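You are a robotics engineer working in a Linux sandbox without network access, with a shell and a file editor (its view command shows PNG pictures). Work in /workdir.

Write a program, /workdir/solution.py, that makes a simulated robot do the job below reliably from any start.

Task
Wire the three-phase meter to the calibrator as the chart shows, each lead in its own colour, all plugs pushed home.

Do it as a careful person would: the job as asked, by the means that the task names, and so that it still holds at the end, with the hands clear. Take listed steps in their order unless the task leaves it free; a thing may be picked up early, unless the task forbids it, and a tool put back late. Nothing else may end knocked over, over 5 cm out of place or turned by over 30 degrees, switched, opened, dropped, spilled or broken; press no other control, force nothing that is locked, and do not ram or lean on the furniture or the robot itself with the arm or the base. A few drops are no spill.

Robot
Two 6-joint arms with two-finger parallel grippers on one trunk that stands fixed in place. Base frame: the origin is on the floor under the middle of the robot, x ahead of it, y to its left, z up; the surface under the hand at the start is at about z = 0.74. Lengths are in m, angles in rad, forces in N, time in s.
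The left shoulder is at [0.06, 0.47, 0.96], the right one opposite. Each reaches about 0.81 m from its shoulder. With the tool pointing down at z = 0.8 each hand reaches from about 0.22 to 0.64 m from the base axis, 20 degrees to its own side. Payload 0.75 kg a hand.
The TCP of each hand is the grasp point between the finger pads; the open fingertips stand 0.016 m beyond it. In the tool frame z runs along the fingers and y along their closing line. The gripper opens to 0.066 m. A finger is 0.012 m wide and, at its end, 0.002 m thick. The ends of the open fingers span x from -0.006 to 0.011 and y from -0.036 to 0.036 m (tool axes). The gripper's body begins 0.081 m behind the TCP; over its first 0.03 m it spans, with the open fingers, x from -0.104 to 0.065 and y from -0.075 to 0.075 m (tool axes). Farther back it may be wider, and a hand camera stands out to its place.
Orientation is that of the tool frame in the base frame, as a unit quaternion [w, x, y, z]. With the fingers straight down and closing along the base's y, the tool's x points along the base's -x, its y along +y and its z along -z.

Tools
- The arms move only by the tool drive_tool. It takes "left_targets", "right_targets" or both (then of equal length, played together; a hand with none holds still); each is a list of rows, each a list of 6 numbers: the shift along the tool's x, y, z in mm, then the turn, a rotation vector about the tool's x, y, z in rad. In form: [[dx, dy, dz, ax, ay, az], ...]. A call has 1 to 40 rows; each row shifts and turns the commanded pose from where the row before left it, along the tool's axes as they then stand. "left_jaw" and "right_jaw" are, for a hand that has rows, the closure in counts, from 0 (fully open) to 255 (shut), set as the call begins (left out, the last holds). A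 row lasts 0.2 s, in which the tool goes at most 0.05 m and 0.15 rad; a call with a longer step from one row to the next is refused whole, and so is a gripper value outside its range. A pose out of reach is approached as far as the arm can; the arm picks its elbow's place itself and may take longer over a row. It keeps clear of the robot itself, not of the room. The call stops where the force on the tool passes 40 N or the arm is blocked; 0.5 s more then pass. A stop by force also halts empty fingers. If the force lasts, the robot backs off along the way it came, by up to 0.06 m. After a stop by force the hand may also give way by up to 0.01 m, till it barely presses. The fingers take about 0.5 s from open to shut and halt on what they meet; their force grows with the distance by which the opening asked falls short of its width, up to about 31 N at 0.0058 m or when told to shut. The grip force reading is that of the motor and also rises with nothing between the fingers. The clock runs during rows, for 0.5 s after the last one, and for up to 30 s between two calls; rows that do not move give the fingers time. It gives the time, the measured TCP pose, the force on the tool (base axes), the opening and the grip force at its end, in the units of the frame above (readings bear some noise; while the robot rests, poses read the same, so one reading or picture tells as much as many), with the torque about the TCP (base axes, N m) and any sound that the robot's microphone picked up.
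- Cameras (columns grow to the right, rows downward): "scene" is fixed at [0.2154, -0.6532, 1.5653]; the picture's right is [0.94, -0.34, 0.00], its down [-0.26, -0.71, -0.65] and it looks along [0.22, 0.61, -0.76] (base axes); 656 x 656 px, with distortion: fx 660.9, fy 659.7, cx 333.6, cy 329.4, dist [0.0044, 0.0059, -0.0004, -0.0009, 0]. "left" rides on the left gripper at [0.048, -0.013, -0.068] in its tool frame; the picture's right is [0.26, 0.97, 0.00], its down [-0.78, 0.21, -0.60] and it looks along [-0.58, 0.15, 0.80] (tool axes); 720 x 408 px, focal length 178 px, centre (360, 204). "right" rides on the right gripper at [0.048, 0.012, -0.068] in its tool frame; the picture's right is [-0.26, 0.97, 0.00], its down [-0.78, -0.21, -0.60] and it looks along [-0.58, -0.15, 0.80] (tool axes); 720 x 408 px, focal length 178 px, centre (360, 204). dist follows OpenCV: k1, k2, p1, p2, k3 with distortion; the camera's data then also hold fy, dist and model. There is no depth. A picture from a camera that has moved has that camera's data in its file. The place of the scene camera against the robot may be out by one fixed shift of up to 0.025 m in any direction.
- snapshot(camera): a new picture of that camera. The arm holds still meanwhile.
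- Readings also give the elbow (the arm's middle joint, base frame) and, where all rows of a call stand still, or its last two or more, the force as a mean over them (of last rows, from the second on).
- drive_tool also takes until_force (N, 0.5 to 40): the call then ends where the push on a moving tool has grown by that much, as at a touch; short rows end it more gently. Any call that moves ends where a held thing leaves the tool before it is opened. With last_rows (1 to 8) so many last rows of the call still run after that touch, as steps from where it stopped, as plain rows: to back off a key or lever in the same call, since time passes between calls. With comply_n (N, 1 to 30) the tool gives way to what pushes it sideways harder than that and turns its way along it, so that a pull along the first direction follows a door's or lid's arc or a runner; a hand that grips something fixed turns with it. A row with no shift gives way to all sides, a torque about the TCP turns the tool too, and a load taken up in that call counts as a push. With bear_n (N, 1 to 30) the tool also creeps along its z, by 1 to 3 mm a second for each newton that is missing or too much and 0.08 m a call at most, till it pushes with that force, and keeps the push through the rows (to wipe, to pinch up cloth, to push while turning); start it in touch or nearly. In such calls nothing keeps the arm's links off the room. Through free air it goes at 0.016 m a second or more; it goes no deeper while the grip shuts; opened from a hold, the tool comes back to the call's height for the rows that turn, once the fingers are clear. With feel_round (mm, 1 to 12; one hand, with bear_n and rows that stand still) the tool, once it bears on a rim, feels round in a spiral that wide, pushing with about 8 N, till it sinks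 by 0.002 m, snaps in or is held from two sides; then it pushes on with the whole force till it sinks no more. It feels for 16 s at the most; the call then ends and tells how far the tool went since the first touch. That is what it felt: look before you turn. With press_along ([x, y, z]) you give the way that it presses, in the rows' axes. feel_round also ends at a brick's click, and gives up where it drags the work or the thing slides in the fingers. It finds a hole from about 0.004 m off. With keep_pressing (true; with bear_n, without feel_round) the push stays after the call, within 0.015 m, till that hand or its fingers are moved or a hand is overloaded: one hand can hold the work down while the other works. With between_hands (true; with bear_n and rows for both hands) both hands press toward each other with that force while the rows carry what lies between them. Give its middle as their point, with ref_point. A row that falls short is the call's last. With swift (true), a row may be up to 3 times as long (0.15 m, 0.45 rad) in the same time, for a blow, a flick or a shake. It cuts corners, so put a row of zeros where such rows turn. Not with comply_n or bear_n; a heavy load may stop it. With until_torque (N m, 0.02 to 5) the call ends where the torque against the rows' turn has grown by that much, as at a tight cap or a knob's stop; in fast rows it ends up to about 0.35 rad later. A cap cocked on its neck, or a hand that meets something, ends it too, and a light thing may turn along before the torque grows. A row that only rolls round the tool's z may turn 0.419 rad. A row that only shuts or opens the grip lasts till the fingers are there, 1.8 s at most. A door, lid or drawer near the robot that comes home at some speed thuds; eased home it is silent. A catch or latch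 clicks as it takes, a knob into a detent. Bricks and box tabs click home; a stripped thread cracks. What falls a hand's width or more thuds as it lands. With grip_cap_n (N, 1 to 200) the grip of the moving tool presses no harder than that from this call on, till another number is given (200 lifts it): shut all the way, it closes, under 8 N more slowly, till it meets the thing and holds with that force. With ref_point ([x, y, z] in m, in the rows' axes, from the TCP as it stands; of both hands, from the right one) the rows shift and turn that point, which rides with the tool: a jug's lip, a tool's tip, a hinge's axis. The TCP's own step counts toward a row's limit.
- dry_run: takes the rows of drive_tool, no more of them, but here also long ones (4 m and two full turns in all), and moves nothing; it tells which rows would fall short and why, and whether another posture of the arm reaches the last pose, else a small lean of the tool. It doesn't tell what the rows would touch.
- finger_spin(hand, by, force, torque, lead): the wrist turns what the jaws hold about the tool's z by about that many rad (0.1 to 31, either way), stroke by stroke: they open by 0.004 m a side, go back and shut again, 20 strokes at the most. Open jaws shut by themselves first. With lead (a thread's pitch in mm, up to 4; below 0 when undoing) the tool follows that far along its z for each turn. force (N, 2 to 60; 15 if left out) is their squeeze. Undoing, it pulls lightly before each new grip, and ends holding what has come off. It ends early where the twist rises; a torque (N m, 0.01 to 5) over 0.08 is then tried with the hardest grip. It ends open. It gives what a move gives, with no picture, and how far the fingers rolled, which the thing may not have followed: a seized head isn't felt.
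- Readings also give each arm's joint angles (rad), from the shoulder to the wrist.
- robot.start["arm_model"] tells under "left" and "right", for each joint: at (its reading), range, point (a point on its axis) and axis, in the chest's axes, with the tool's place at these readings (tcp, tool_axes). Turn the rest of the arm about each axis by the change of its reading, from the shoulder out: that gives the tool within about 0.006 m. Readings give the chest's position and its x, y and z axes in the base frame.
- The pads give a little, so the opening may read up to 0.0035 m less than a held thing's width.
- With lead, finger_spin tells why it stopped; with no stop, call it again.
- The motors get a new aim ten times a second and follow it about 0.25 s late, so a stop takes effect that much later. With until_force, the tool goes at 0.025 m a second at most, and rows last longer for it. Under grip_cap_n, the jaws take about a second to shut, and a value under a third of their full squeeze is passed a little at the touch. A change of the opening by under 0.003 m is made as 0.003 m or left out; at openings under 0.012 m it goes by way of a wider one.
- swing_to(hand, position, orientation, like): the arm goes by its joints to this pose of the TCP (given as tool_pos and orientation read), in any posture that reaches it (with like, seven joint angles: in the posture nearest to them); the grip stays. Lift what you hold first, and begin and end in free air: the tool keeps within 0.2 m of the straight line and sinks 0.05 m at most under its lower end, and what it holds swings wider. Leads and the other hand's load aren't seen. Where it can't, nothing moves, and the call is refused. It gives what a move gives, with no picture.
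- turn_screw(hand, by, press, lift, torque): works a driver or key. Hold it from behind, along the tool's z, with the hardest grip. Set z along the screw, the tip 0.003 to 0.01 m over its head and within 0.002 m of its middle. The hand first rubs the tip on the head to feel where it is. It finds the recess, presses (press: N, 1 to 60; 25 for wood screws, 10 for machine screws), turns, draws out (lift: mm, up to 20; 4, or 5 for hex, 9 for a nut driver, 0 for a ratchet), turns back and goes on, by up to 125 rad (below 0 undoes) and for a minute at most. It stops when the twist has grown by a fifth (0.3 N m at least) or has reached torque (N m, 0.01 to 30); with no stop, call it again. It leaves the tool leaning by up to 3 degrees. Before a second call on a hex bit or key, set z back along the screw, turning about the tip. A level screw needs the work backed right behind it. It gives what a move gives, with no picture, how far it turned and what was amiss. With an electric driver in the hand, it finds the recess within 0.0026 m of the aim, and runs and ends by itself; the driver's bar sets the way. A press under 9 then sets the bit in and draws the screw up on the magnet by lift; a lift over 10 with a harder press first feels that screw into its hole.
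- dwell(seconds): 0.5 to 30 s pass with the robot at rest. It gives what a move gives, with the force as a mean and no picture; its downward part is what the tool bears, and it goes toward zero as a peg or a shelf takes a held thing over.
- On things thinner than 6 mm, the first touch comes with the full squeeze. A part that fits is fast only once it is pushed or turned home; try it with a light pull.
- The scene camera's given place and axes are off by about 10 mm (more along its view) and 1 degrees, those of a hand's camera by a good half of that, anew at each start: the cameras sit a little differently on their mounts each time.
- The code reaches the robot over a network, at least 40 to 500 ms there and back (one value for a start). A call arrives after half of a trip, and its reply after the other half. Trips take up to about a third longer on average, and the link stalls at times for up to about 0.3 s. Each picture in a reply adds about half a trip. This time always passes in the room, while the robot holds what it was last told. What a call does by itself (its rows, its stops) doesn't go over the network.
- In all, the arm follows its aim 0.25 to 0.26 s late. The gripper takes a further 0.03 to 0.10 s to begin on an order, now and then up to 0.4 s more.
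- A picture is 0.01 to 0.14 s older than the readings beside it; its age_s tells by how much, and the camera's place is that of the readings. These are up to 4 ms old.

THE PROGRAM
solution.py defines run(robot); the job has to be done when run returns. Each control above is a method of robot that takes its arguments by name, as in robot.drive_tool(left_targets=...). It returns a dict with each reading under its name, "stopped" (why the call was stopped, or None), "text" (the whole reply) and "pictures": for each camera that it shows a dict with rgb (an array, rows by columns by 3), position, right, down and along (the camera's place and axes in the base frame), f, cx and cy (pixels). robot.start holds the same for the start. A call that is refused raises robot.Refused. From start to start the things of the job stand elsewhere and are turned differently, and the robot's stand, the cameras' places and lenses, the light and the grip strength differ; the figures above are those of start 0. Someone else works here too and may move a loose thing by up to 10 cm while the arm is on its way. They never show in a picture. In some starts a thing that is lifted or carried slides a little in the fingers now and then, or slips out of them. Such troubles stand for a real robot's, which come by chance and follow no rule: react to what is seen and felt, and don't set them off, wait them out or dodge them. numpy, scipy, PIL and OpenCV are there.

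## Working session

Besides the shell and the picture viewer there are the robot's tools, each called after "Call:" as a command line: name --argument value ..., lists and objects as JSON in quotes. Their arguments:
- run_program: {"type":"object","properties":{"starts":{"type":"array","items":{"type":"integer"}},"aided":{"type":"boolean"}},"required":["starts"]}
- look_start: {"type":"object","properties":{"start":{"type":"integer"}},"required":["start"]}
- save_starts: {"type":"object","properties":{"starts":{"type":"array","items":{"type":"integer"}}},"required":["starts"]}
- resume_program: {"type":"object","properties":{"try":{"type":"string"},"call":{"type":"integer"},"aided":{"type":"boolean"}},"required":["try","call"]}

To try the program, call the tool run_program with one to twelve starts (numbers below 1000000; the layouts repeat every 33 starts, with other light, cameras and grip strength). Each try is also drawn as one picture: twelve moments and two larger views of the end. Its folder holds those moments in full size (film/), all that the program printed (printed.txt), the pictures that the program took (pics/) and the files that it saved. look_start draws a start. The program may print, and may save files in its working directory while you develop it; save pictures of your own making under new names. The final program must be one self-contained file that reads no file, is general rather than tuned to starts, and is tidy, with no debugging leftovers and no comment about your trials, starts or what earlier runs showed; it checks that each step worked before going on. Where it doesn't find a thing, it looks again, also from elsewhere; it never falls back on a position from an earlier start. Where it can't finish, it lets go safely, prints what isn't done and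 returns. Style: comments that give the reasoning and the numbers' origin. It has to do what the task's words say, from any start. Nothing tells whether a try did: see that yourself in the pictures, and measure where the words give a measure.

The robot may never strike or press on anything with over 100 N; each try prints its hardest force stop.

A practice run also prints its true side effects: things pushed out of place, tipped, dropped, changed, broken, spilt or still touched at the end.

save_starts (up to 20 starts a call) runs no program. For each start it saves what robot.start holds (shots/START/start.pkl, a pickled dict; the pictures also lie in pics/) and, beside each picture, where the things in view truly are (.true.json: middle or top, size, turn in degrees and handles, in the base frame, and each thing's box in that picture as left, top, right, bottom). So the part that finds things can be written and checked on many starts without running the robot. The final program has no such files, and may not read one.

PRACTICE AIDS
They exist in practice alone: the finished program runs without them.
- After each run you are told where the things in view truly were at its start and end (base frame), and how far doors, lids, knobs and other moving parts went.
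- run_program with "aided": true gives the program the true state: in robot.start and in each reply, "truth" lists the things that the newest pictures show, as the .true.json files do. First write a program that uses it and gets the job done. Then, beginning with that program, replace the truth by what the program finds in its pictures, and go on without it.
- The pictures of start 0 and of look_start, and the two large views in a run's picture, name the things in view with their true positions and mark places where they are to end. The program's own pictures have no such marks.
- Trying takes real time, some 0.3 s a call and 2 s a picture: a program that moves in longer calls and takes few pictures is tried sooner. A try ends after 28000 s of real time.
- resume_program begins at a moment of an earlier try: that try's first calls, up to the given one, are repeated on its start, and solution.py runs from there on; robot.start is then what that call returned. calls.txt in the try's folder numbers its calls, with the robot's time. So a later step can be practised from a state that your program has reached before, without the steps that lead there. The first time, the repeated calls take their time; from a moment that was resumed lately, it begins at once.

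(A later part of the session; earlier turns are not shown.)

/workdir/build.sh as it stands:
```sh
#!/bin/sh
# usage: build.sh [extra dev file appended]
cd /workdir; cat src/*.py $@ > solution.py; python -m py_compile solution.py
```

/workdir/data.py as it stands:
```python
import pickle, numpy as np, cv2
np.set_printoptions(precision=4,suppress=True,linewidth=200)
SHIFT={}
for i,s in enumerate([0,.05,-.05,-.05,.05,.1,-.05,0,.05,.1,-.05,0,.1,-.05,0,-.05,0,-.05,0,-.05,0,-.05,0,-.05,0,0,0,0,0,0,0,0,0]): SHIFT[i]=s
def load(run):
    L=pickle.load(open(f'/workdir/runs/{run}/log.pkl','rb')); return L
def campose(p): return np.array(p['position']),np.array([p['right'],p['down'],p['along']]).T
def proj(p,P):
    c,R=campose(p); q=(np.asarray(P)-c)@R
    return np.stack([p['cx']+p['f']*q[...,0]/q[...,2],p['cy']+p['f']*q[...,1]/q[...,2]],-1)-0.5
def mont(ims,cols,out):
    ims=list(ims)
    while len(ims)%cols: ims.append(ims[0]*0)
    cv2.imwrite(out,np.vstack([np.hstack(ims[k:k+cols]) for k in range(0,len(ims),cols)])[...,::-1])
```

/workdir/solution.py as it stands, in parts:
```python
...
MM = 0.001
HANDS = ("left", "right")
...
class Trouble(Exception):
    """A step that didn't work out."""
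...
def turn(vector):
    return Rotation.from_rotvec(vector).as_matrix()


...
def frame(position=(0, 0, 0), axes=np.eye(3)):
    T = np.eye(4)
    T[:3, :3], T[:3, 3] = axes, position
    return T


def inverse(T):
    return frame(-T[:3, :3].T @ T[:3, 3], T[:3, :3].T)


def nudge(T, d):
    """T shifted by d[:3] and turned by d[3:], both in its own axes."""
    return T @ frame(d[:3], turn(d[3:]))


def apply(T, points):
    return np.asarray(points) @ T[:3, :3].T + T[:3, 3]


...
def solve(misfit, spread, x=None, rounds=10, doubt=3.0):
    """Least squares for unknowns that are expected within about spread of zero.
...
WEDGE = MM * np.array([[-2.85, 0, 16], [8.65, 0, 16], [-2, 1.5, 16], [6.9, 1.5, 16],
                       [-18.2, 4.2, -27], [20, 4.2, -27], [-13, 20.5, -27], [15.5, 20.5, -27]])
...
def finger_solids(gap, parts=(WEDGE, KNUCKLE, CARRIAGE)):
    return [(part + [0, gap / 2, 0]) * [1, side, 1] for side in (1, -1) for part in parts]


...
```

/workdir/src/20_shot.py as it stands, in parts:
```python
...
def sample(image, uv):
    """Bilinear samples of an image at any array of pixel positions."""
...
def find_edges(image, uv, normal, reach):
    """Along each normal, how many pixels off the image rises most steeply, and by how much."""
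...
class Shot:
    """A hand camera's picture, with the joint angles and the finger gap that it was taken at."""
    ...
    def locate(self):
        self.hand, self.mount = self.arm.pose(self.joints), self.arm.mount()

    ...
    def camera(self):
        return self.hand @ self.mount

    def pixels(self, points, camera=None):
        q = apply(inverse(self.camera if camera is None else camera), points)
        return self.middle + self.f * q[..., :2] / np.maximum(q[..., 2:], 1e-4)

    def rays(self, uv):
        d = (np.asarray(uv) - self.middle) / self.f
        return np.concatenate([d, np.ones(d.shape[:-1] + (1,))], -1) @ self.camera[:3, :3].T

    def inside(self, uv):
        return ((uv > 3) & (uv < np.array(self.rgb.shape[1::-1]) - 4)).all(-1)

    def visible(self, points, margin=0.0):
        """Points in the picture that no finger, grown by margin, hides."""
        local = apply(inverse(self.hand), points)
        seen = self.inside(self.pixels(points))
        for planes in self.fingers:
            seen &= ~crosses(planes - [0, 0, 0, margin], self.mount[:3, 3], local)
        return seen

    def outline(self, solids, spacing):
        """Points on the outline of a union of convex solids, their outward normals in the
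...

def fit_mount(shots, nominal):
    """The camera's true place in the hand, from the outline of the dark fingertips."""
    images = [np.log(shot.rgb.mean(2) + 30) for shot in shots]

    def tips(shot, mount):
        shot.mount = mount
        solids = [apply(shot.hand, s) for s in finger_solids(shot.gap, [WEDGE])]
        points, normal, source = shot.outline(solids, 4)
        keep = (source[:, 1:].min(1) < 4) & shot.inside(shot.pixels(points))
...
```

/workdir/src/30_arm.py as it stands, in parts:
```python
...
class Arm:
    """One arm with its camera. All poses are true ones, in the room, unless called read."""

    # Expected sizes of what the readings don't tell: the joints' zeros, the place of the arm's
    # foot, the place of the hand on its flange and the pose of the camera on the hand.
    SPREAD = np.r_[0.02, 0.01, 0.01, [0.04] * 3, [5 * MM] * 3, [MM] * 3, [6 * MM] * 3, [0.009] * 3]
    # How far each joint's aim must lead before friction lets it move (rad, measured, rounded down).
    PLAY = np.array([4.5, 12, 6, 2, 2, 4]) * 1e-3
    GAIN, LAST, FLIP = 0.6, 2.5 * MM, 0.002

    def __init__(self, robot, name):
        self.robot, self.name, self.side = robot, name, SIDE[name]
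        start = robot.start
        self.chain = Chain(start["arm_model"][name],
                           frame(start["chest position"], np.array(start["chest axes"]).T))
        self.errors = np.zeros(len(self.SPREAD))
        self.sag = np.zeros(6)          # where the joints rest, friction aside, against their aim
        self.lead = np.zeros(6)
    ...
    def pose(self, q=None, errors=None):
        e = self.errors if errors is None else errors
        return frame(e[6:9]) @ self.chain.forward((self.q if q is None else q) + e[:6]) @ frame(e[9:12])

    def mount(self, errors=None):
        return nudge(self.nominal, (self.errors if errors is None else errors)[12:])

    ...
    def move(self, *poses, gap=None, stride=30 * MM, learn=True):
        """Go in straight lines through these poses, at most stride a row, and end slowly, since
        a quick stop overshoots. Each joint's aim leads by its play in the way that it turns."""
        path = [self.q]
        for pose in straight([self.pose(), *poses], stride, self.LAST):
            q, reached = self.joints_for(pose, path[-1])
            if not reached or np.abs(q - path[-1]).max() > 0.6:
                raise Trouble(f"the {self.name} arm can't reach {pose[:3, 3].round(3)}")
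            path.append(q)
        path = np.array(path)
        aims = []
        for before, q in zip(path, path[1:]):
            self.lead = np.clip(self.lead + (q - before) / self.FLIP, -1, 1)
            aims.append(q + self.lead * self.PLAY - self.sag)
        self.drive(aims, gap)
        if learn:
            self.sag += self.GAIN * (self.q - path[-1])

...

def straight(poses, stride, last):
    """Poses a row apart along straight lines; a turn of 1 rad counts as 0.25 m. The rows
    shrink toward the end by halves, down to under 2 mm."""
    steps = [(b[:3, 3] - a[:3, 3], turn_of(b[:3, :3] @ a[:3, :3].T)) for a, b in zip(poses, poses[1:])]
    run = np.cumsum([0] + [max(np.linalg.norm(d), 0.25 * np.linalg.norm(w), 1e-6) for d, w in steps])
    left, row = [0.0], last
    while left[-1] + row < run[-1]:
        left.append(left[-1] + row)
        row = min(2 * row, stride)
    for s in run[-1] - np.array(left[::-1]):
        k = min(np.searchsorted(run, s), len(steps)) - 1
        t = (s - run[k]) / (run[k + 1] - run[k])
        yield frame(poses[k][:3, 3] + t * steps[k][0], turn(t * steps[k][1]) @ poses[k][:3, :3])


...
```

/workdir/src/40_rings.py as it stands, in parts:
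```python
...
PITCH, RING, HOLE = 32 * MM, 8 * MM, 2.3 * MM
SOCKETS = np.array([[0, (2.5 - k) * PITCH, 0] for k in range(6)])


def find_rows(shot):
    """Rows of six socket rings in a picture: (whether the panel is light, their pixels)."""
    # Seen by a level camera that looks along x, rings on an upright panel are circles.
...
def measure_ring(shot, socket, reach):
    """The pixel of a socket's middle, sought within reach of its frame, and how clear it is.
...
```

```bash
cd /workdir
python - <<'E'
s=open('src/30_arm.py').read()
s=s.replace("\n    GAIN, LAST, FLIP = 0.6, 2.5 * MM, 0.002","")
s=s.replace("(q - before) / self.FLIP","(q - before) / 0.004")
s=s.replace("self.sag += self.GAIN * (self.q - path[-1])","self.sag += 0.45 * (self.q - path[-1])      # under half, as the aim jitters by a millimetre")
s=s.replace("straight([self.pose(), *poses], stride, self.LAST)","straight([self.pose(), *poses], stride)")
s=s.replace("def straight(poses, stride, last):","def straight(poses, stride):").replace("left, row = [0.0], last","left, row = [0.0], 2.5 * MM").replace("down to under 2 mm","down to 2.5 mm")
open('src/30_arm.py','w').write(s)
s=open('src/20_shot.py').read()
a=s.index('def fit_mount')
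s=s[:a]+'''def find_fingers(arm, shots):
    """Sets the camera's place on the hand from the outline of the dark fingertips, and returns
    the misfit of that outline, in pixels, as a function of the camera's pose on the hand."""
    images = [np.log(shot.rgb.mean(2) + 30) for shot in shots]

    def tips(shot):
        shot.locate()
        solids = [apply(shot.hand, s) for s in finger_solids(shot.gap, [WEDGE])]
        points, normal, source = shot.outline(solids, 4)
        keep = (source[:, 1:].min(1) < 4) & shot.inside(shot.pixels(points))
        return apply(inverse(shot.hand), points[keep]), normal[keep]

    def misfit(mount):
        return np.concatenate([((shot.pixels(points, mount) - uv) * normal).sum(1)
                               for shot, points, normal, uv in seen])

    # The mount is off by about 6 mm: try shifts of up to three times that.
    shifts = MM * np.array(list(itertools.product(np.arange(-18, 19, 2), repeat=3)))
    contrast = np.zeros(len(shifts))
    arm.errors[12:] = 0
    for shot, image in zip(shots, images):
        points, normal = (a[::2] for a in tips(shot))
        uv = shot.pixels(points - shifts[:, None], arm.nominal)
        soft = cv2.GaussianBlur(image, (0, 0), 2)
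        contrast += (sample(soft, uv + 3 * normal) - sample(soft, uv - 3 * normal)).mean(1)
    arm.errors[12:15] = arm.nominal[:3, :3].T @ shifts[np.argmax(contrast)]
    for reach in (6, 4, 2, 2):
        seen = []
        for shot, image in zip(shots, images):
            points, normal = tips(shot)
            uv = shot.pixels(points, shot.mount)
            offset, rise = find_edges(image, uv, normal, reach)
            ok = rise > 0.15
            seen.append((shot, points[ok], normal[ok], (uv + offset[:, None] * normal)[ok]))
        arm.errors[12:] = solve(lambda d: misfit(nudge(arm.nominal, d)) / (reach / 2),
                                arm.SPREAD[12:], arm.errors[12:], doubt=0.5)
    if (np.abs(misfit(arm.mount())) < 0.7).sum() < 60:
        raise Trouble(f"the {arm.name} camera doesn't show the fingertips clearly")
    return misfit
'''
open('src/20_shot.py','w').write(s)
s=open('src/40_rings.py').read()
s+='''

class Bench:
    """Where the two units stand. Their socket rings also serve to calibrate the arms: the
    readings are up to 25 mm off, but by the same joint and camera errors all through the job."""

    def __init__(self):
        self.places = {}        # unit: x, y, z, heading
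        self.rings = {}         # shot: units, socket numbers and pixels of the rings in it
        self.fingers = {}       # arm: what find_fingers gave

    def unit(self, unit, place=None):
        place = self.places[unit] if place is None else place
        return frame(place[:3], turn([0, 0, place[3]]))

    def socket(self, unit, number):
        return self.unit(unit) @ frame(SOCKETS[number])

    @property
    def mat(self):
        return np.mean([place[2] for place in self.places.values()]) - SOCKET_HEIGHT

    def discover(self, shot):
        """Takes note of the socket rows in a picture; tells whether there were any."""
        found = {}
        for light, uv in find_rows(shot):
            ahead = shot.camera[:3, 3] + 0.2 * shot.rays(uv.mean(0))

            def misfit(d):
                return (shot.pixels(apply(self.unit(None, np.r_[ahead, 0] + d), SOCKETS)) - uv).ravel()

            d = solve(misfit, [0.2, 0.2, 0.2, 0.3], doubt=30)
            # The chart's dots form rows too, but higher up and about twice as far apart.
            place = np.r_[ahead, 0] + d
            if abs(place[2] - TABLE - SOCKET_HEIGHT) < 45 * MM and np.abs(misfit(d)).max() < 5:
                unit = CALIBRATOR if light else METER
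                found.setdefault(unit, uv)
                self.places.setdefault(unit, place)
        if found:
            self.rings[shot] = (np.repeat(list(found), 6), np.tile(range(6), len(found)),
                                np.vstack(list(found.values())))
        return bool(found)

    def measure(self, shot, reach):
        """Takes note of the rings within reach of where the picture should show them."""
        found = []
        for unit, number in itertools.product(self.places, range(6)):
            socket = self.socket(unit, number)
            eye = apply(inverse(socket), shot.camera[:3, 3])
            # A ring that is far off or seen at a glancing angle is under three pixels wide.
            if -eye[0] / (eye @ eye) * shot.f * RING > 3 and shot.visible(socket[None, :3, 3])[0]:
                uv, clear = measure_ring(shot, socket, reach)
                if clear > 0.55:
                    found.append((unit, number, uv))
        self.rings.pop(shot, None)
        if found:
            self.rings[shot] = tuple(np.array(column) for column in zip(*found))

    def adjust(self):
        """Fits the arms' errors and the units' places to all rings and fingertips seen."""
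        arms, units = list(self.fingers), list(self.places)
        size = len(Arm.SPREAD)

        def unpack(x):
            errors = dict(zip(arms, x[:size * len(arms)].reshape(-1, size)))
            return errors, {u: self.places[u] + d for u, d in zip(units, x[size * len(arms):].reshape(-1, 4))}

        def ring_misfits(errors, places):
            points = np.zeros((2, 6, 3))
            for unit in units:
                points[unit] = apply(self.unit(unit, places[unit]), SOCKETS)
            mounts = {arm: arm.mount(errors[arm]) for arm in arms}
            return [(shot.pixels(points[unit, number], shot.arm.pose(shot.joints, errors[shot.arm])
                                 @ mounts[shot.arm]) - uv).ravel()
                    for shot, (unit, number, uv) in self.rings.items()]

        def misfit(x):
            errors, places = unpack(x)
            # Rings are good to 0.3 px; the fingers' edge points share the errors of their model.
            return np.concatenate([r / 0.3 for r in ring_misfits(errors, places)]
                                  + [self.fingers[arm](arm.mount(errors[arm])) / 1.0 for arm in arms])

        x = np.r_[np.ravel([arm.errors for arm in arms]), np.zeros(4 * len(units))]
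        spread = np.r_[np.tile(Arm.SPREAD, len(arms)), np.tile([0.1, 0.1, 0.1, 0.3], len(units))]
        errors, self.places = unpack(solve(misfit, spread, x, rounds=12))
        for arm in arms:
            arm.errors = errors[arm]
        for shot in self.rings:
            shot.locate()
        return dict(zip(self.rings, ring_misfits(errors, self.places)))
'''
s=s.replace('''SOCKETS = np.array([[0, (2.5 - k) * PITCH, 0] for k in range(6)])
''','''SOCKETS = np.array([[0, (2.5 - k) * PITCH, 0] for k in range(6)])
SOCKET_HEIGHT = 36.5 * MM       # over the mat
TABLE = 0.74                    # roughly, as the robot's description gives it
CALIBRATOR, METER = 0, 1
''')
open('src/40_rings.py','w').write(s)
E
cat > dev.py <<'E'
import sys, glob, types, time
from data import *
S=types.ModuleType('S'); exec(compile(''.join(open(f).read() for f in sorted(glob.glob('/workdir/src/*.py'))),'/workdir/solution.py','exec'),S.__dict__)
globals().update({k:v for k,v in S.__dict__.items() if not k.startswith('__')})
GAP={'f100':.0401,'f255':0.,'xfer':.0269,'far':.013,'near':.013,'pre':.0269,'pre2':.0269,'f150':.0269}
class Fake:
    def __init__(s,start): s.start=start
def survey(run):
    L=load(run); arms={h:Arm(Fake(L[0][2]),h) for h in HANDS}; shots={h:[] for h in HANDS}
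    for n,c,r in L[1:]:
        a=arms[c]; a.gap=GAP.get(n,.066); s=a.shot(r['pictures'][c]); s.name=n; s.truth=r.get('truth'); shots[c].append(s)
    return arms,shots
def calibrated(run,names=('look2','look0','look1','cal','far','near','xfer'),verbose=False):
    arms,shots=survey(run); B=Bench()
    for h in ('right','left'):
        a=arms[h]; B.fingers[a]=find_fingers(a,[s for s in shots[h] if s.name in('f100','look3','f150')])
        use=[s for n in names for s in shots[h] if s.name==n]
        for k,s in enumerate(use):
            s.locate()
            if k==0: assert B.discover(s)
            else: B.measure(s,12*MM if k<5 else 6*MM)
            if k<5 or k==len(use)-1: B.adjust()
        for s in use: s.locate(); B.measure(s,3*MM)
        R=B.adjust(); r=np.abs(np.concatenate([v for s,v in R.items() if s.arm is a])); f=B.fingers[a](a.mount())
        if verbose: print(run,h[0],len(r)//2,'med %.2f p90 %.2f'%(np.median(r),np.percentile(r,90)),'fing %.2f'%np.median(np.abs(f)),(a.errors*1000).round(1))
    for h in HANDS:
        for s in shots[h]: s.locate()
    return arms,shots,B
def cached(run):
    try: e,pl=pickle.load(open(f'/workdir/tmp/cal_{run}.pkl','rb'))
    except FileNotFoundError:
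        arms,shots,B=calibrated(run); e,pl={h:arms[h].errors for h in HANDS},B.places; pickle.dump((e,pl),open(f'/workdir/tmp/cal_{run}.pkl','wb'))
    arms,shots=survey(run); B=Bench(); B.places=pl
    for h in HANDS:
        arms[h].errors=e[h]
        for s in shots[h]: s.locate()
    return arms,shots,B
RUNS=[f'010_start{s}' for s in(1,3,5,13)]+[f'009_start{s}' for s in (1,3,5,7,13,20)]
E
cat > tmp/t.py <<'E'
import sys; sys.path.insert(0,'/workdir')
from dev import *
S.Arm.SPREAD[15:]=0.03; S.Arm.SPREAD[9:12]=0.002
for run in RUNS[int(sys.argv[1]):4:2]:
    t=time.time(); arms,shots,B=calibrated(run,verbose=True); print(B.places,time.time()-t)
E
./build.sh; (OMP_NUM_THREADS=1 python tmp/t.py 0 & OMP_NUM_THREADS=1 python tmp/t.py 1; wait)
```

```text
010_start3 r 62 med 0.09 p90 0.25 fing 0.26 [  0.8   4.2  -6.3 -49.5   7.6  -3.    0.    0.1  -0.1   0.8   0.4  -1.5  -2.6  -6.3  -4.9   1.1  -0.2   2.3]
010_start3 l 39 med 0.08 p90 0.18 fing 0.23 [ -2.8  -5.1   0.1  18.   -7.8 -10.2   0.8   0.1  -0.4   0.7  -0.7  -0.1   2.6   1.8  -2.3  -3.3   3.5   1.8]
{1: array([ 0.5256, -0.2283,  0.7859, -0.0063]), 0: array([ 0.5263, -0.0182,  0.7859, -0.0041])} 7.139456510543823
010_start13 r 55 med 0.11 p90 0.23 fing 0.32 [ -0.5   9.4 -10.1 -17.3  26.1  34.6  -0.1  -0.1   0.1   1.3  -0.3  -1.   -0.2  -2.7  12.7  -3.9   2.   -4.1]
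010_start13 l 39 med 0.11 p90 0.26 fing 0.47 [ 24.9  13.7   3.2 -75.9   7.9   3.4  -1.   -0.3   3.2   1.2  -0.5  -1.8  -5.3   1.3  -7.2   6.4  13.1  -2.6]
{1: array([ 0.5207, -0.2226,  0.7806,  0.0086]), 0: array([ 0.5192, -0.0126,  0.7805,  0.0075])} 7.085078477859497
010_start1 r 60 med 0.19 p90 0.68 fing 0.33 [  2.7 -12.1   0.3  51.5  67.5 -11.    0.    0.4   0.    1.4   0.3   1.2   4.4  -1.4   1.8  13.1   0.3  14.3]
010_start1 l 62 med 0.08 p90 0.25 fing 0.31 [ 12.3  10.4  -1.2 -18.4  -6.7  73.   -2.4   1.3   4.2   1.1  -0.1  -1.7   0.2  -1.1  -4.3   7.2  -0.7 -10.8]
{0: array([ 0.5199,  0.0833,  0.7833, -0.0094]), 1: array([ 0.518 , -0.1265,  0.7837, -0.0072])} 8.383050918579102
010_start5 r 63 med 0.07 p90 0.24 fing 0.42 [ -0.7  -0.5  -0.4 -19.4 -14.5  31.9  -0.   -0.1   0.1   1.1   0.2  -2.4  -7.   -4.7   7.1   7.6   2.5   9.2]
010_start5 l 59 med 0.08 p90 0.24 fing 0.27 [-10.6  -3.1  -1.5  24.3  12.9 -37.5   1.2   0.2   0.2   0.6  -0.4   0.3  -0.3   0.6  11.2  -6.   18.6  -5.4]
{1: array([ 0.5263, -0.0749,  0.7855,  0.004 ]), 0: array([0.5257, 0.1352, 0.7854, 0.003 ])} 8.408834218978882
```

```bash
cd /workdir && cat > tmp/refit.py <<'E'
import sys; sys.path.insert(0,'/workdir')
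from dev import *
S.Arm.SPREAD[15:]=0.03
data=[]
for run in RUNS[int(sys.argv[1])::2]:
    arms,shots,B=calibrated(run)
    S.Arm.SPREAD[9:12]=0.0003; S.Arm.SPREAD[15:]=0.009
    for h,a in arms.items():
        mine={s:v for s,v in B.rings.items() if s.arm is a}
        def mis(x):
            pts=np.array([apply(B.unit(u,B.places[u]+x[18+4*u:22+4*u]),SOCKETS) for u in(0,1)])
            return np.concatenate([(s.pixels(pts[u,k],a.pose(s.joints,x[:18])@a.mount(x[:18]))-uv).ravel() for s,(u,k,uv) in mine.items()])/0.25
        sp=np.r_[S.Arm.SPREAD,[.02]*8]; x=solve(mis,sp,np.r_[a.errors,np.zeros(8)],rounds=15)
        r=mis(x); J=np.array([(mis(x+1e-3*d)-r)/1e-3 for d in np.diag(sp)]); C=np.linalg.inv(J@J.T+np.eye(26))*np.outer(sp,sp)
        print(run,h,(x[12:18]*1000).round(1),(np.sqrt(np.diag(C))[12:18]*1000).round(1))
        fs=[s for s in shots[h] if s.name in('f100','look3','f150') or (s.name=='top' and s is [t for t in shots[h] if t.name=='top'][0])]
        data.append(dict(run=run,h=h,mean=x[12:18],C=C[12:18,12:18],start=a.errors[12:].copy(),nominal=a.nominal,shots=[(s.rgb.astype(np.uint8),s.gap,s.f,s.middle) for s in fs]))
    S.Arm.SPREAD[9:12]=0.001; S.Arm.SPREAD[15:]=0.03
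pickle.dump(data,open(f'/workdir/tmp/refit{sys.argv[1]}.pkl','wb'))
E
export OMP_NUM_THREADS=1; (python tmp/refit.py 0 & python tmp/refit.py 1; wait)
cat > tmp/refit2.py <<'E'
import sys; sys.path.insert(0,'/workdir')
from dev import *
D=sum((pickle.load(open(f'/workdir/tmp/refit{k}.pkl','rb')) for k in(0,1)),[])
class A: pass
def shape(p):
    W=WEDGE.copy()/MM
    W[:,0]+=p[:8]; W[0:2,1]+=p[8]; W[2:4,1]+=p[9]; W[4:6,1]+=p[10]; W[6:8,1]+=p[11]; W[:4,2]+=p[12]; W[[0,2],2]+=p[13]
    return W*MM
sp=np.r_[[3]*8,1,1,3,3,1,.3]; p=np.zeros(14); M=[d['start'].copy() for d in D]
for it,reach in enumerate((3,3,2,2,2)):
    seen=[]
    for d,m in zip(D,M):
        L=[]
        for rgb,gap,f,mid in d['shots']:
            s=Shot.__new__(Shot); s.rgb=rgb.astype(np.float32); s.f=f; s.middle=mid; s.hand=np.eye(4); s.mount=nudge(d['nominal'],m)
            sol=finger_solids(gap,[shape(p)]); P,n,src=s.outline(sol,4); uv=s.pixels(P)
            keep=(src[:,1:].min(1)<4)&s.inside(uv); P,n,src,uv=P[keep],n[keep],src[keep],uv[keep]
            sol=np.array(sol); a,b=sol[src[:,0],src[:,1]],sol[src[:,0],src[:,2]]; t=np.linalg.norm(P-a,axis=1)/np.linalg.norm(b-a,axis=1)
            off,rise=find_edges(np.log(s.rgb.mean(2)+30),uv,n,reach); ok=rise>.15
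            L.append((s,gap,src[ok],t[ok,None],n[ok],(uv+off[:,None]*n)[ok]))
        seen.append(L)
    def fing(k,p,m):
        out=[]; T=nudge(D[k]['nominal'],m)
        for s,gap,src,t,n,uv in seen[k]:
            sol=np.array(finger_solids(gap,[shape(p)])); P=sol[src[:,0],src[:,1]]*(1-t)+sol[src[:,0],src[:,2]]*t
            out.append(((s.pixels(P,T)-uv)*n).sum(1))
        return np.concatenate(out)
    for _ in range(4):
        N=14+6*len(D); H=np.zeros((N,N)); g=np.zeros(N); H[:14,:14]+=np.diag(1/sp**2); g[:14]+=p/sp**2
        for k,d in enumerate(D):
            r=fing(k,p,M[k]); J=np.array([(fing(k,p+1e-3*e,M[k])-r)/1e-3 for e in np.eye(14)]+[(fing(k,p,M[k]+1e-6*e)-r)/1e-6 for e in np.eye(6)])
            w=1/(1+(r/.5)**2)/0.8**2; ix=np.r_[:14,14+6*k:20+6*k]; H[np.ix_(ix,ix)]+=(J*w)@J.T; g[ix]+=(J*w)@r
            Ci=np.linalg.inv(d['C']); H[np.ix_(ix[14:],ix[14:])]+=Ci; g[ix[14:]]+=Ci@(M[k]-d['mean'])
        st=-np.linalg.solve(H,g); p+=st[:14]
        for k in range(len(D)): M[k]=M[k]+st[14+6*k:20+6*k]
    print(p.round(2),[round(float(np.median(np.abs(fing(k,p,M[k])))),2) for k in range(len(D))])
print((shape(p)/MM).round(2).tolist())
for d,m in zip(D,M): print(d['run'],d['h'][0],(m*1000).round(1),((m-d['mean'])*1000).round(1))
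E
python tmp/refit2.py
```

```text
010_start3 left [ 2.3  0.5 -3.1 -6.6  2.3  2. ] [0.6 0.5 0.4 1.6 5.4 7.1]
010_start3 right [-2.5 -6.2 -6.7 -0.   0.6  0.7] [0.6 0.4 0.3 0.8 5.3 7. ]
010_start13 left [-4.8  1.2 -9.6  4.7  7.1  5.1] [0.7 0.5 0.4 1.5 5.3 7.1]
010_start13 right [-0.5 -3.3 11.2 -6.7 -2.   0.4] [0.5 0.4 0.3 0.8 5.3 7. ]
009_start3 left [ 3.5  2.  -3.  -3.6  2.9  2. ] [0.8 1.  0.6 2.1 5.5 7.1]
009_start3 right [-2.2 -6.4 -6.3  1.5 -0.5 -0. ] [0.6 0.4 0.4 1.  5.2 7. ]
009_start7 left [-1.2 -1.1  6.4  0.2  2.6  1.9] [0.6 0.5 0.5 1.  5.3 7. ]
009_start7 right [-0.6  2.1  3.2  2.5 -5.3 -2.6] [0.6 0.5 0.5 1.3 5.2 7. ]
009_start20 left [ 4.6 -0.  -0.6 -2.   5.5  0.8] [0.6 0.5 0.5 0.9 5.3 7. ]
009_start20 right [-0.3  1.1 -0.4  4.  -2.4 -2.1] [0.7 0.5 0.5 1.7 5.2 7. ]
010_start1 left [ 0.6 -1.2 -6.2  5.6 -3.1 -7.3] [0.6 0.4 0.4 0.9 5.3 7.1]
010_start1 right [ 3.8 -3.8  1.8 10.1  6.5  4.3] [0.6 0.4 0.4 0.8 5.2 7.1]
010_start5 left [ 0.3 -0.4 10.8 -9.1  8.6  7.7] [0.5 0.4 0.3 0.8 5.3 7. ]
010_start5 right [-7.4 -4.5  4.4  4.9  4.5  6.6] [0.6 0.4 0.4 0.9 5.3 7.1]
009_start1 left [ 0.3 -0.6 -6.4  2.6 -2.8 -7. ] [0.6 0.4 0.4 0.8 5.2 7. ]
009_start1 right [ 2.4 -4.   0.9 10.2 12.5  8.8] [0.6 0.4 0.4 0.8 5.2 7.1]
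009_start5 left [-0.  -0.4 10.2 -9.1  8.3  7.6] [0.6 0.4 0.6 1.  5.3 7. ]
009_start5 right [-7.1 -4.4  4.5  3.8  4.6  6.6] [0.6 0.4 0.4 0.9 5.2 7. ]
009_start13 left [ -3.9   1.2 -10.2   0.1   3.4   2.5] [0.7 0.6 0.6 1.6 5.3 7.1]
009_start13 right [ -1.2  -2.1  10.7 -10.4  -1.8   0.9] [0.6 0.4 0.4 1.3 5.3 7. ]
[ 1.04 -0.1   0.    0.    1.42  0.56  0.    1.07  0.13  0.   -0.02  0.37  0.09 -0.58] [0.15, 0.19, 0.13, 0.19, 0.12, 0.16, 0.15, 0.21, 0.15, 0.16, 0.14, 0.14, 0.17, 0.15, 0.16, 0.16, 0.17, 0.15, 0.16, 0.15]
[ 1.05 -0.11  0.    0.    1.44  0.53  0.    1.05  0.13  0.   -0.03  0.41  0.09 -0.51] [0.13, 0.19, 0.15, 0.2, 0.13, 0.16, 0.15, 0.19, 0.15, 0.16, 0.14, 0.13, 0.15, 0.14, 0.17, 0.15, 0.15, 0.14, 0.14, 0.15]
[ 1.05 -0.11  0.    0.    1.44  0.53  0.    1.04  0.13  0.   -0.03  0.42  0.09 -0.51] [0.13, 0.18, 0.15, 0.19, 0.13, 0.15, 0.15, 0.2, 0.15, 0.16, 0.14, 0.13, 0.13, 0.14, 0.16, 0.15, 0.15, 0.15, 0.14, 0.14]
[ 1.05 -0.11  0.    0.    1.45  0.53  0.    1.04  0.13  0.   -0.03  0.42  0.09 -0.52] [0.13, 0.19, 0.15, 0.18, 0.13, 0.16, 0.15, 0.19, 0.15, 0.16, 0.14, 0.12, 0.13, 0.14, 0.16, 0.15, 0.15, 0.15, 0.14, 0.14]
[ 1.05 -0.11  0.    0.    1.44  0.53  0.    1.04  0.13  0.   -0.03  0.42  0.09 -0.51] [0.13, 0.18, 0.15, 0.18, 0.13, 0.16, 0.15, 0.18, 0.15, 0.16, 0.14, 0.12, 0.13, 0.14, 0.16, 0.15, 0.15, 0.15, 0.14, 0.14]
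[[-1.8, 0.13, 15.58], [8.54, 0.13, 16.09], [-2.0, 1.5, 15.58], [6.9, 1.5, 16.09], [-16.76, 4.17, -27.0], [20.53, 4.17, -27.0], [-13.0, 20.92, -27.0], [16.54, 20.92, -27.0]]
010_start1 l [ 0.6 -1.4 -6.1  5.3 -1.9 -8.8] [-0.  -0.2  0.2 -0.4  1.2 -1.5]
010_start1 r [ 3.9 -2.   0.5 10.9  3.1 11.4] [ 0.2  1.7 -1.3  0.8 -3.4  7.1]
010_start5 l [ 0.1  0.1 10.  -8.8 16.3 -3.5] [ -0.2   0.6  -0.9   0.3   7.7 -11.2]
010_start5 r [-7.4 -5.1  5.3  4.6  3.3  7.6] [-0.  -0.6  0.9 -0.3 -1.2  1.1]
009_start1 l [ 0.6 -1.7 -6.   3.  -2.  -8.2] [ 0.3 -1.   0.4  0.3  0.9 -1.2]
009_start1 r [ 3.3 -2.   0.1  9.4 10.  12.3] [ 0.9  1.9 -0.8 -0.8 -2.4  3.5]
009_start5 l [ 0.1  0.1 10.  -8.9 16.5 -3.7] [  0.1   0.5  -0.2   0.2   8.2 -11.3]
009_start5 r [-7.4 -5.2  5.4  4.   3.4  7.9] [-0.3 -0.8  0.9  0.3 -1.1  1.3]
009_start13 l [ -4.5   0.9 -10.    0.8   5.5   0.3] [-0.6 -0.3  0.2  0.7  2.1 -2.2]
009_start13 r [-0.5 -3.3 11.4 -8.1  3.2 -6.3] [ 0.7 -1.2  0.6  2.3  5.  -7.2]
010_start3 l [ 3.3  1.3 -3.6 -5.7 -1.   5.5] [ 0.9  0.8 -0.5  0.9 -3.3  3.5]
010_start3 r [-2.8 -6.8 -6.5 -0.3 -0.2  1.5] [-0.4 -0.6  0.1 -0.3 -0.8  0.8]
010_start13 l [-4.8  1.1 -9.7  4.1  9.1  0.8] [ 0.  -0.1 -0.1 -0.6  2.  -4.3]
010_start13 r [-0.5 -3.2 11.3 -6.7  3.  -6.2] [-0.   0.2  0.2  0.1  5.  -6.6]
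009_start3 l [ 3.1  1.5 -3.5 -3.3  1.4  6.3] [-0.4 -0.5 -0.5  0.3 -1.5  4.3]
009_start3 r [-2.6 -6.8 -6.3  1.5 -2.3  2.3] [-0.4 -0.4  0.  -0.  -1.9  2.3]
009_start7 l [-1.  -2.   6.8  0.8 -5.2 12.4] [ 0.2 -0.9  0.4  0.5 -7.7 10.5]
009_start7 r [-0.   2.3  4.   2.9 -8.5  1.6] [ 0.5  0.2  0.8  0.4 -3.2  4.2]
009_start20 l [ 5.1 -0.6 -0.3 -1.7 10.3 -5.7] [ 0.5 -0.6  0.3  0.3  4.8 -6.6]
009_start20 r [ 0.7  0.2 -0.   6.1 -4.3  0.4] [ 0.9 -0.9  0.4  2.1 -2.   2.5]
```

```bash
cd /workdir && ls && ls src runs tmp | head -100 && cat build.sh && cat dev.py && cat data.py
```

```text
__pycache__
build.sh
data.py
dev.py
lib0.py
mont.py
pics
runs
shots
solution.py
src
start0
tmp
vis0.py
zoom.py
runs:
003_start0
004_start0
005_start0
005_start5
006_start0
007_start0
008_start0
009_start1
009_start13
009_start20
009_start3
009_start5
009_start7
010_start1
010_start13
010_start3
010_start5
011_start1
011_start3
012_start3
013_start3
014_start1
014_start3
014_start5

src:
10_geom.py
20_shot.py
30_arm.py
40_rings.py

tmp:
a.png
ba.py
ba2.py
charts.png
crop.py
dbg.py
dyn.py
dyn2.py
dyn3.py
e.py
f.py
f2.py
f3.py
f4.py
f5.py
finger.pkl
finger2.pkl
k.py
m0.png
m1.png
m2.png
m3.png
m4.png
mount.pkl
obs1.pkl
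obs13.pkl
obs20.pkl
obs3.pkl
obs5.pkl
obs7.pkl
ov.py
p_hyst.py
p_move.py
refit.py
refit0.pkl
refit1.pkl
refit2.py
t.py
t1.py
t2.py
tri.py
#!/bin/sh
# usage: build.sh [extra dev file appended]
cd /workdir; cat src/*.py $@ > solution.py; python -m py_compile solution.py
import sys, glob, types, time
from data import *
S=types.ModuleType('S'); exec(compile(''.join(open(f).read() for f in sorted(glob.glob('/workdir/src/*.py'))),'/workdir/solution.py','exec'),S.__dict__)
globals().update({k:v for k,v in S.__dict__.items() if not k.startswith('__')})
GAP={'f100':.0401,'f255':0.,'xfer':.0269,'far':.013,'near':.013,'pre':.0269,'pre2':.0269,'f150':.0269}
class Fake:
    def __init__(s,start): s.start=start
def survey(run):
    L=load(run); arms={h:Arm(Fake(L[0][2]),h) for h in HANDS}; shots={h:[] for h in HANDS}
    for n,c,r in L[1:]:
        a=arms[c]; a.gap=GAP.get(n,.066); s=a.shot(r['pictures'][c]); s.name=n; s.truth=r.get('truth'); shots[c].append(s)
    return arms,shots
def calibrated(run,names=('look2','look0','look1','cal','far','near','xfer'),verbose=False):
    arms,shots=survey(run); B=Bench()
    for h in ('right','left'):
        a=arms[h]; B.fingers[a]=find_fingers(a,[s for s in shots[h] if s.name in('f100','look3','f150')])
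        use=[s for n in names for s in shots[h] if s.name==n]
        for k,s in enumerate(use):
            s.locate()
            if k==0: assert B.discover(s)
            else: B.measure(s,12*MM if k<5 else 6*MM)
            if k<5 or k==len(use)-1: B.adjust()
        for s in use: s.locate(); B.measure(s,3*MM)
        R=B.adjust(); r=np.abs(np.concatenate([v for s,v in R.items() if s.arm is a])); f=B.fingers[a](a.mount())
        if verbose: print(run,h[0],len(r)//2,'med %.2f p90 %.2f'%(np.median(r),np.percentile(r,90)),'fing %.2f'%np.median(np.abs(f)),(a.errors*1000).round(1))
    for h in HANDS:
        for s in shots[h]: s.locate()
    return arms,shots,B
def cached(run):
    try: e,pl=pickle.load(open(f'/workdir/tmp/cal_{run}.pkl','rb'))
    except FileNotFoundError:
        arms,shots,B=calibrated(run); e,pl={h:arms[h].errors for h in HANDS},B.places; pickle.dump((e,pl),open(f'/workdir/tmp/cal_{run}.pkl','wb'))
    arms,shots=survey(run); B=Bench(); B.places=pl
    for h in HANDS:
        arms[h].errors=e[h]
        for s in shots[h]: s.locate()
    return arms,shots,B
RUNS=[f'010_start{s}' for s in(1,3,5,13)]+[f'009_start{s}' for s in (1,3,5,7,13,20)]
import pickle, numpy as np, cv2
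np.set_printoptions(precision=4,suppress=True,linewidth=200)
SHIFT={}
for i,s in enumerate([0,.05,-.05,-.05,.05,.1,-.05,0,.05,.1,-.05,0,.1,-.05,0,-.05,0,-.05,0,-.05,0,-.05,0,-.05,0,0,0,0,0,0,0,0,0]): SHIFT[i]=s
def load(run):
    L=pickle.load(open(f'/workdir/runs/{run}/log.pkl','rb')); return L
def campose(p): return np.array(p['position']),np.array([p['right'],p['down'],p['along']]).T
def proj(p,P):
    c,R=campose(p); q=(np.asarray(P)-c)@R
    return np.stack([p['cx']+p['f']*q[...,0]/q[...,2],p['cy']+p['f']*q[...,1]/q[...,2]],-1)-0.5
def mont(ims,cols,out):
    ims=list(ims)
    while len(ims)%cols: ims.append(ims[0]*0)
    cv2.imwrite(out,np.vstack([np.hstack(ims[k:k+cols]) for k in range(0,len(ims),cols)])[...,::-1])
```

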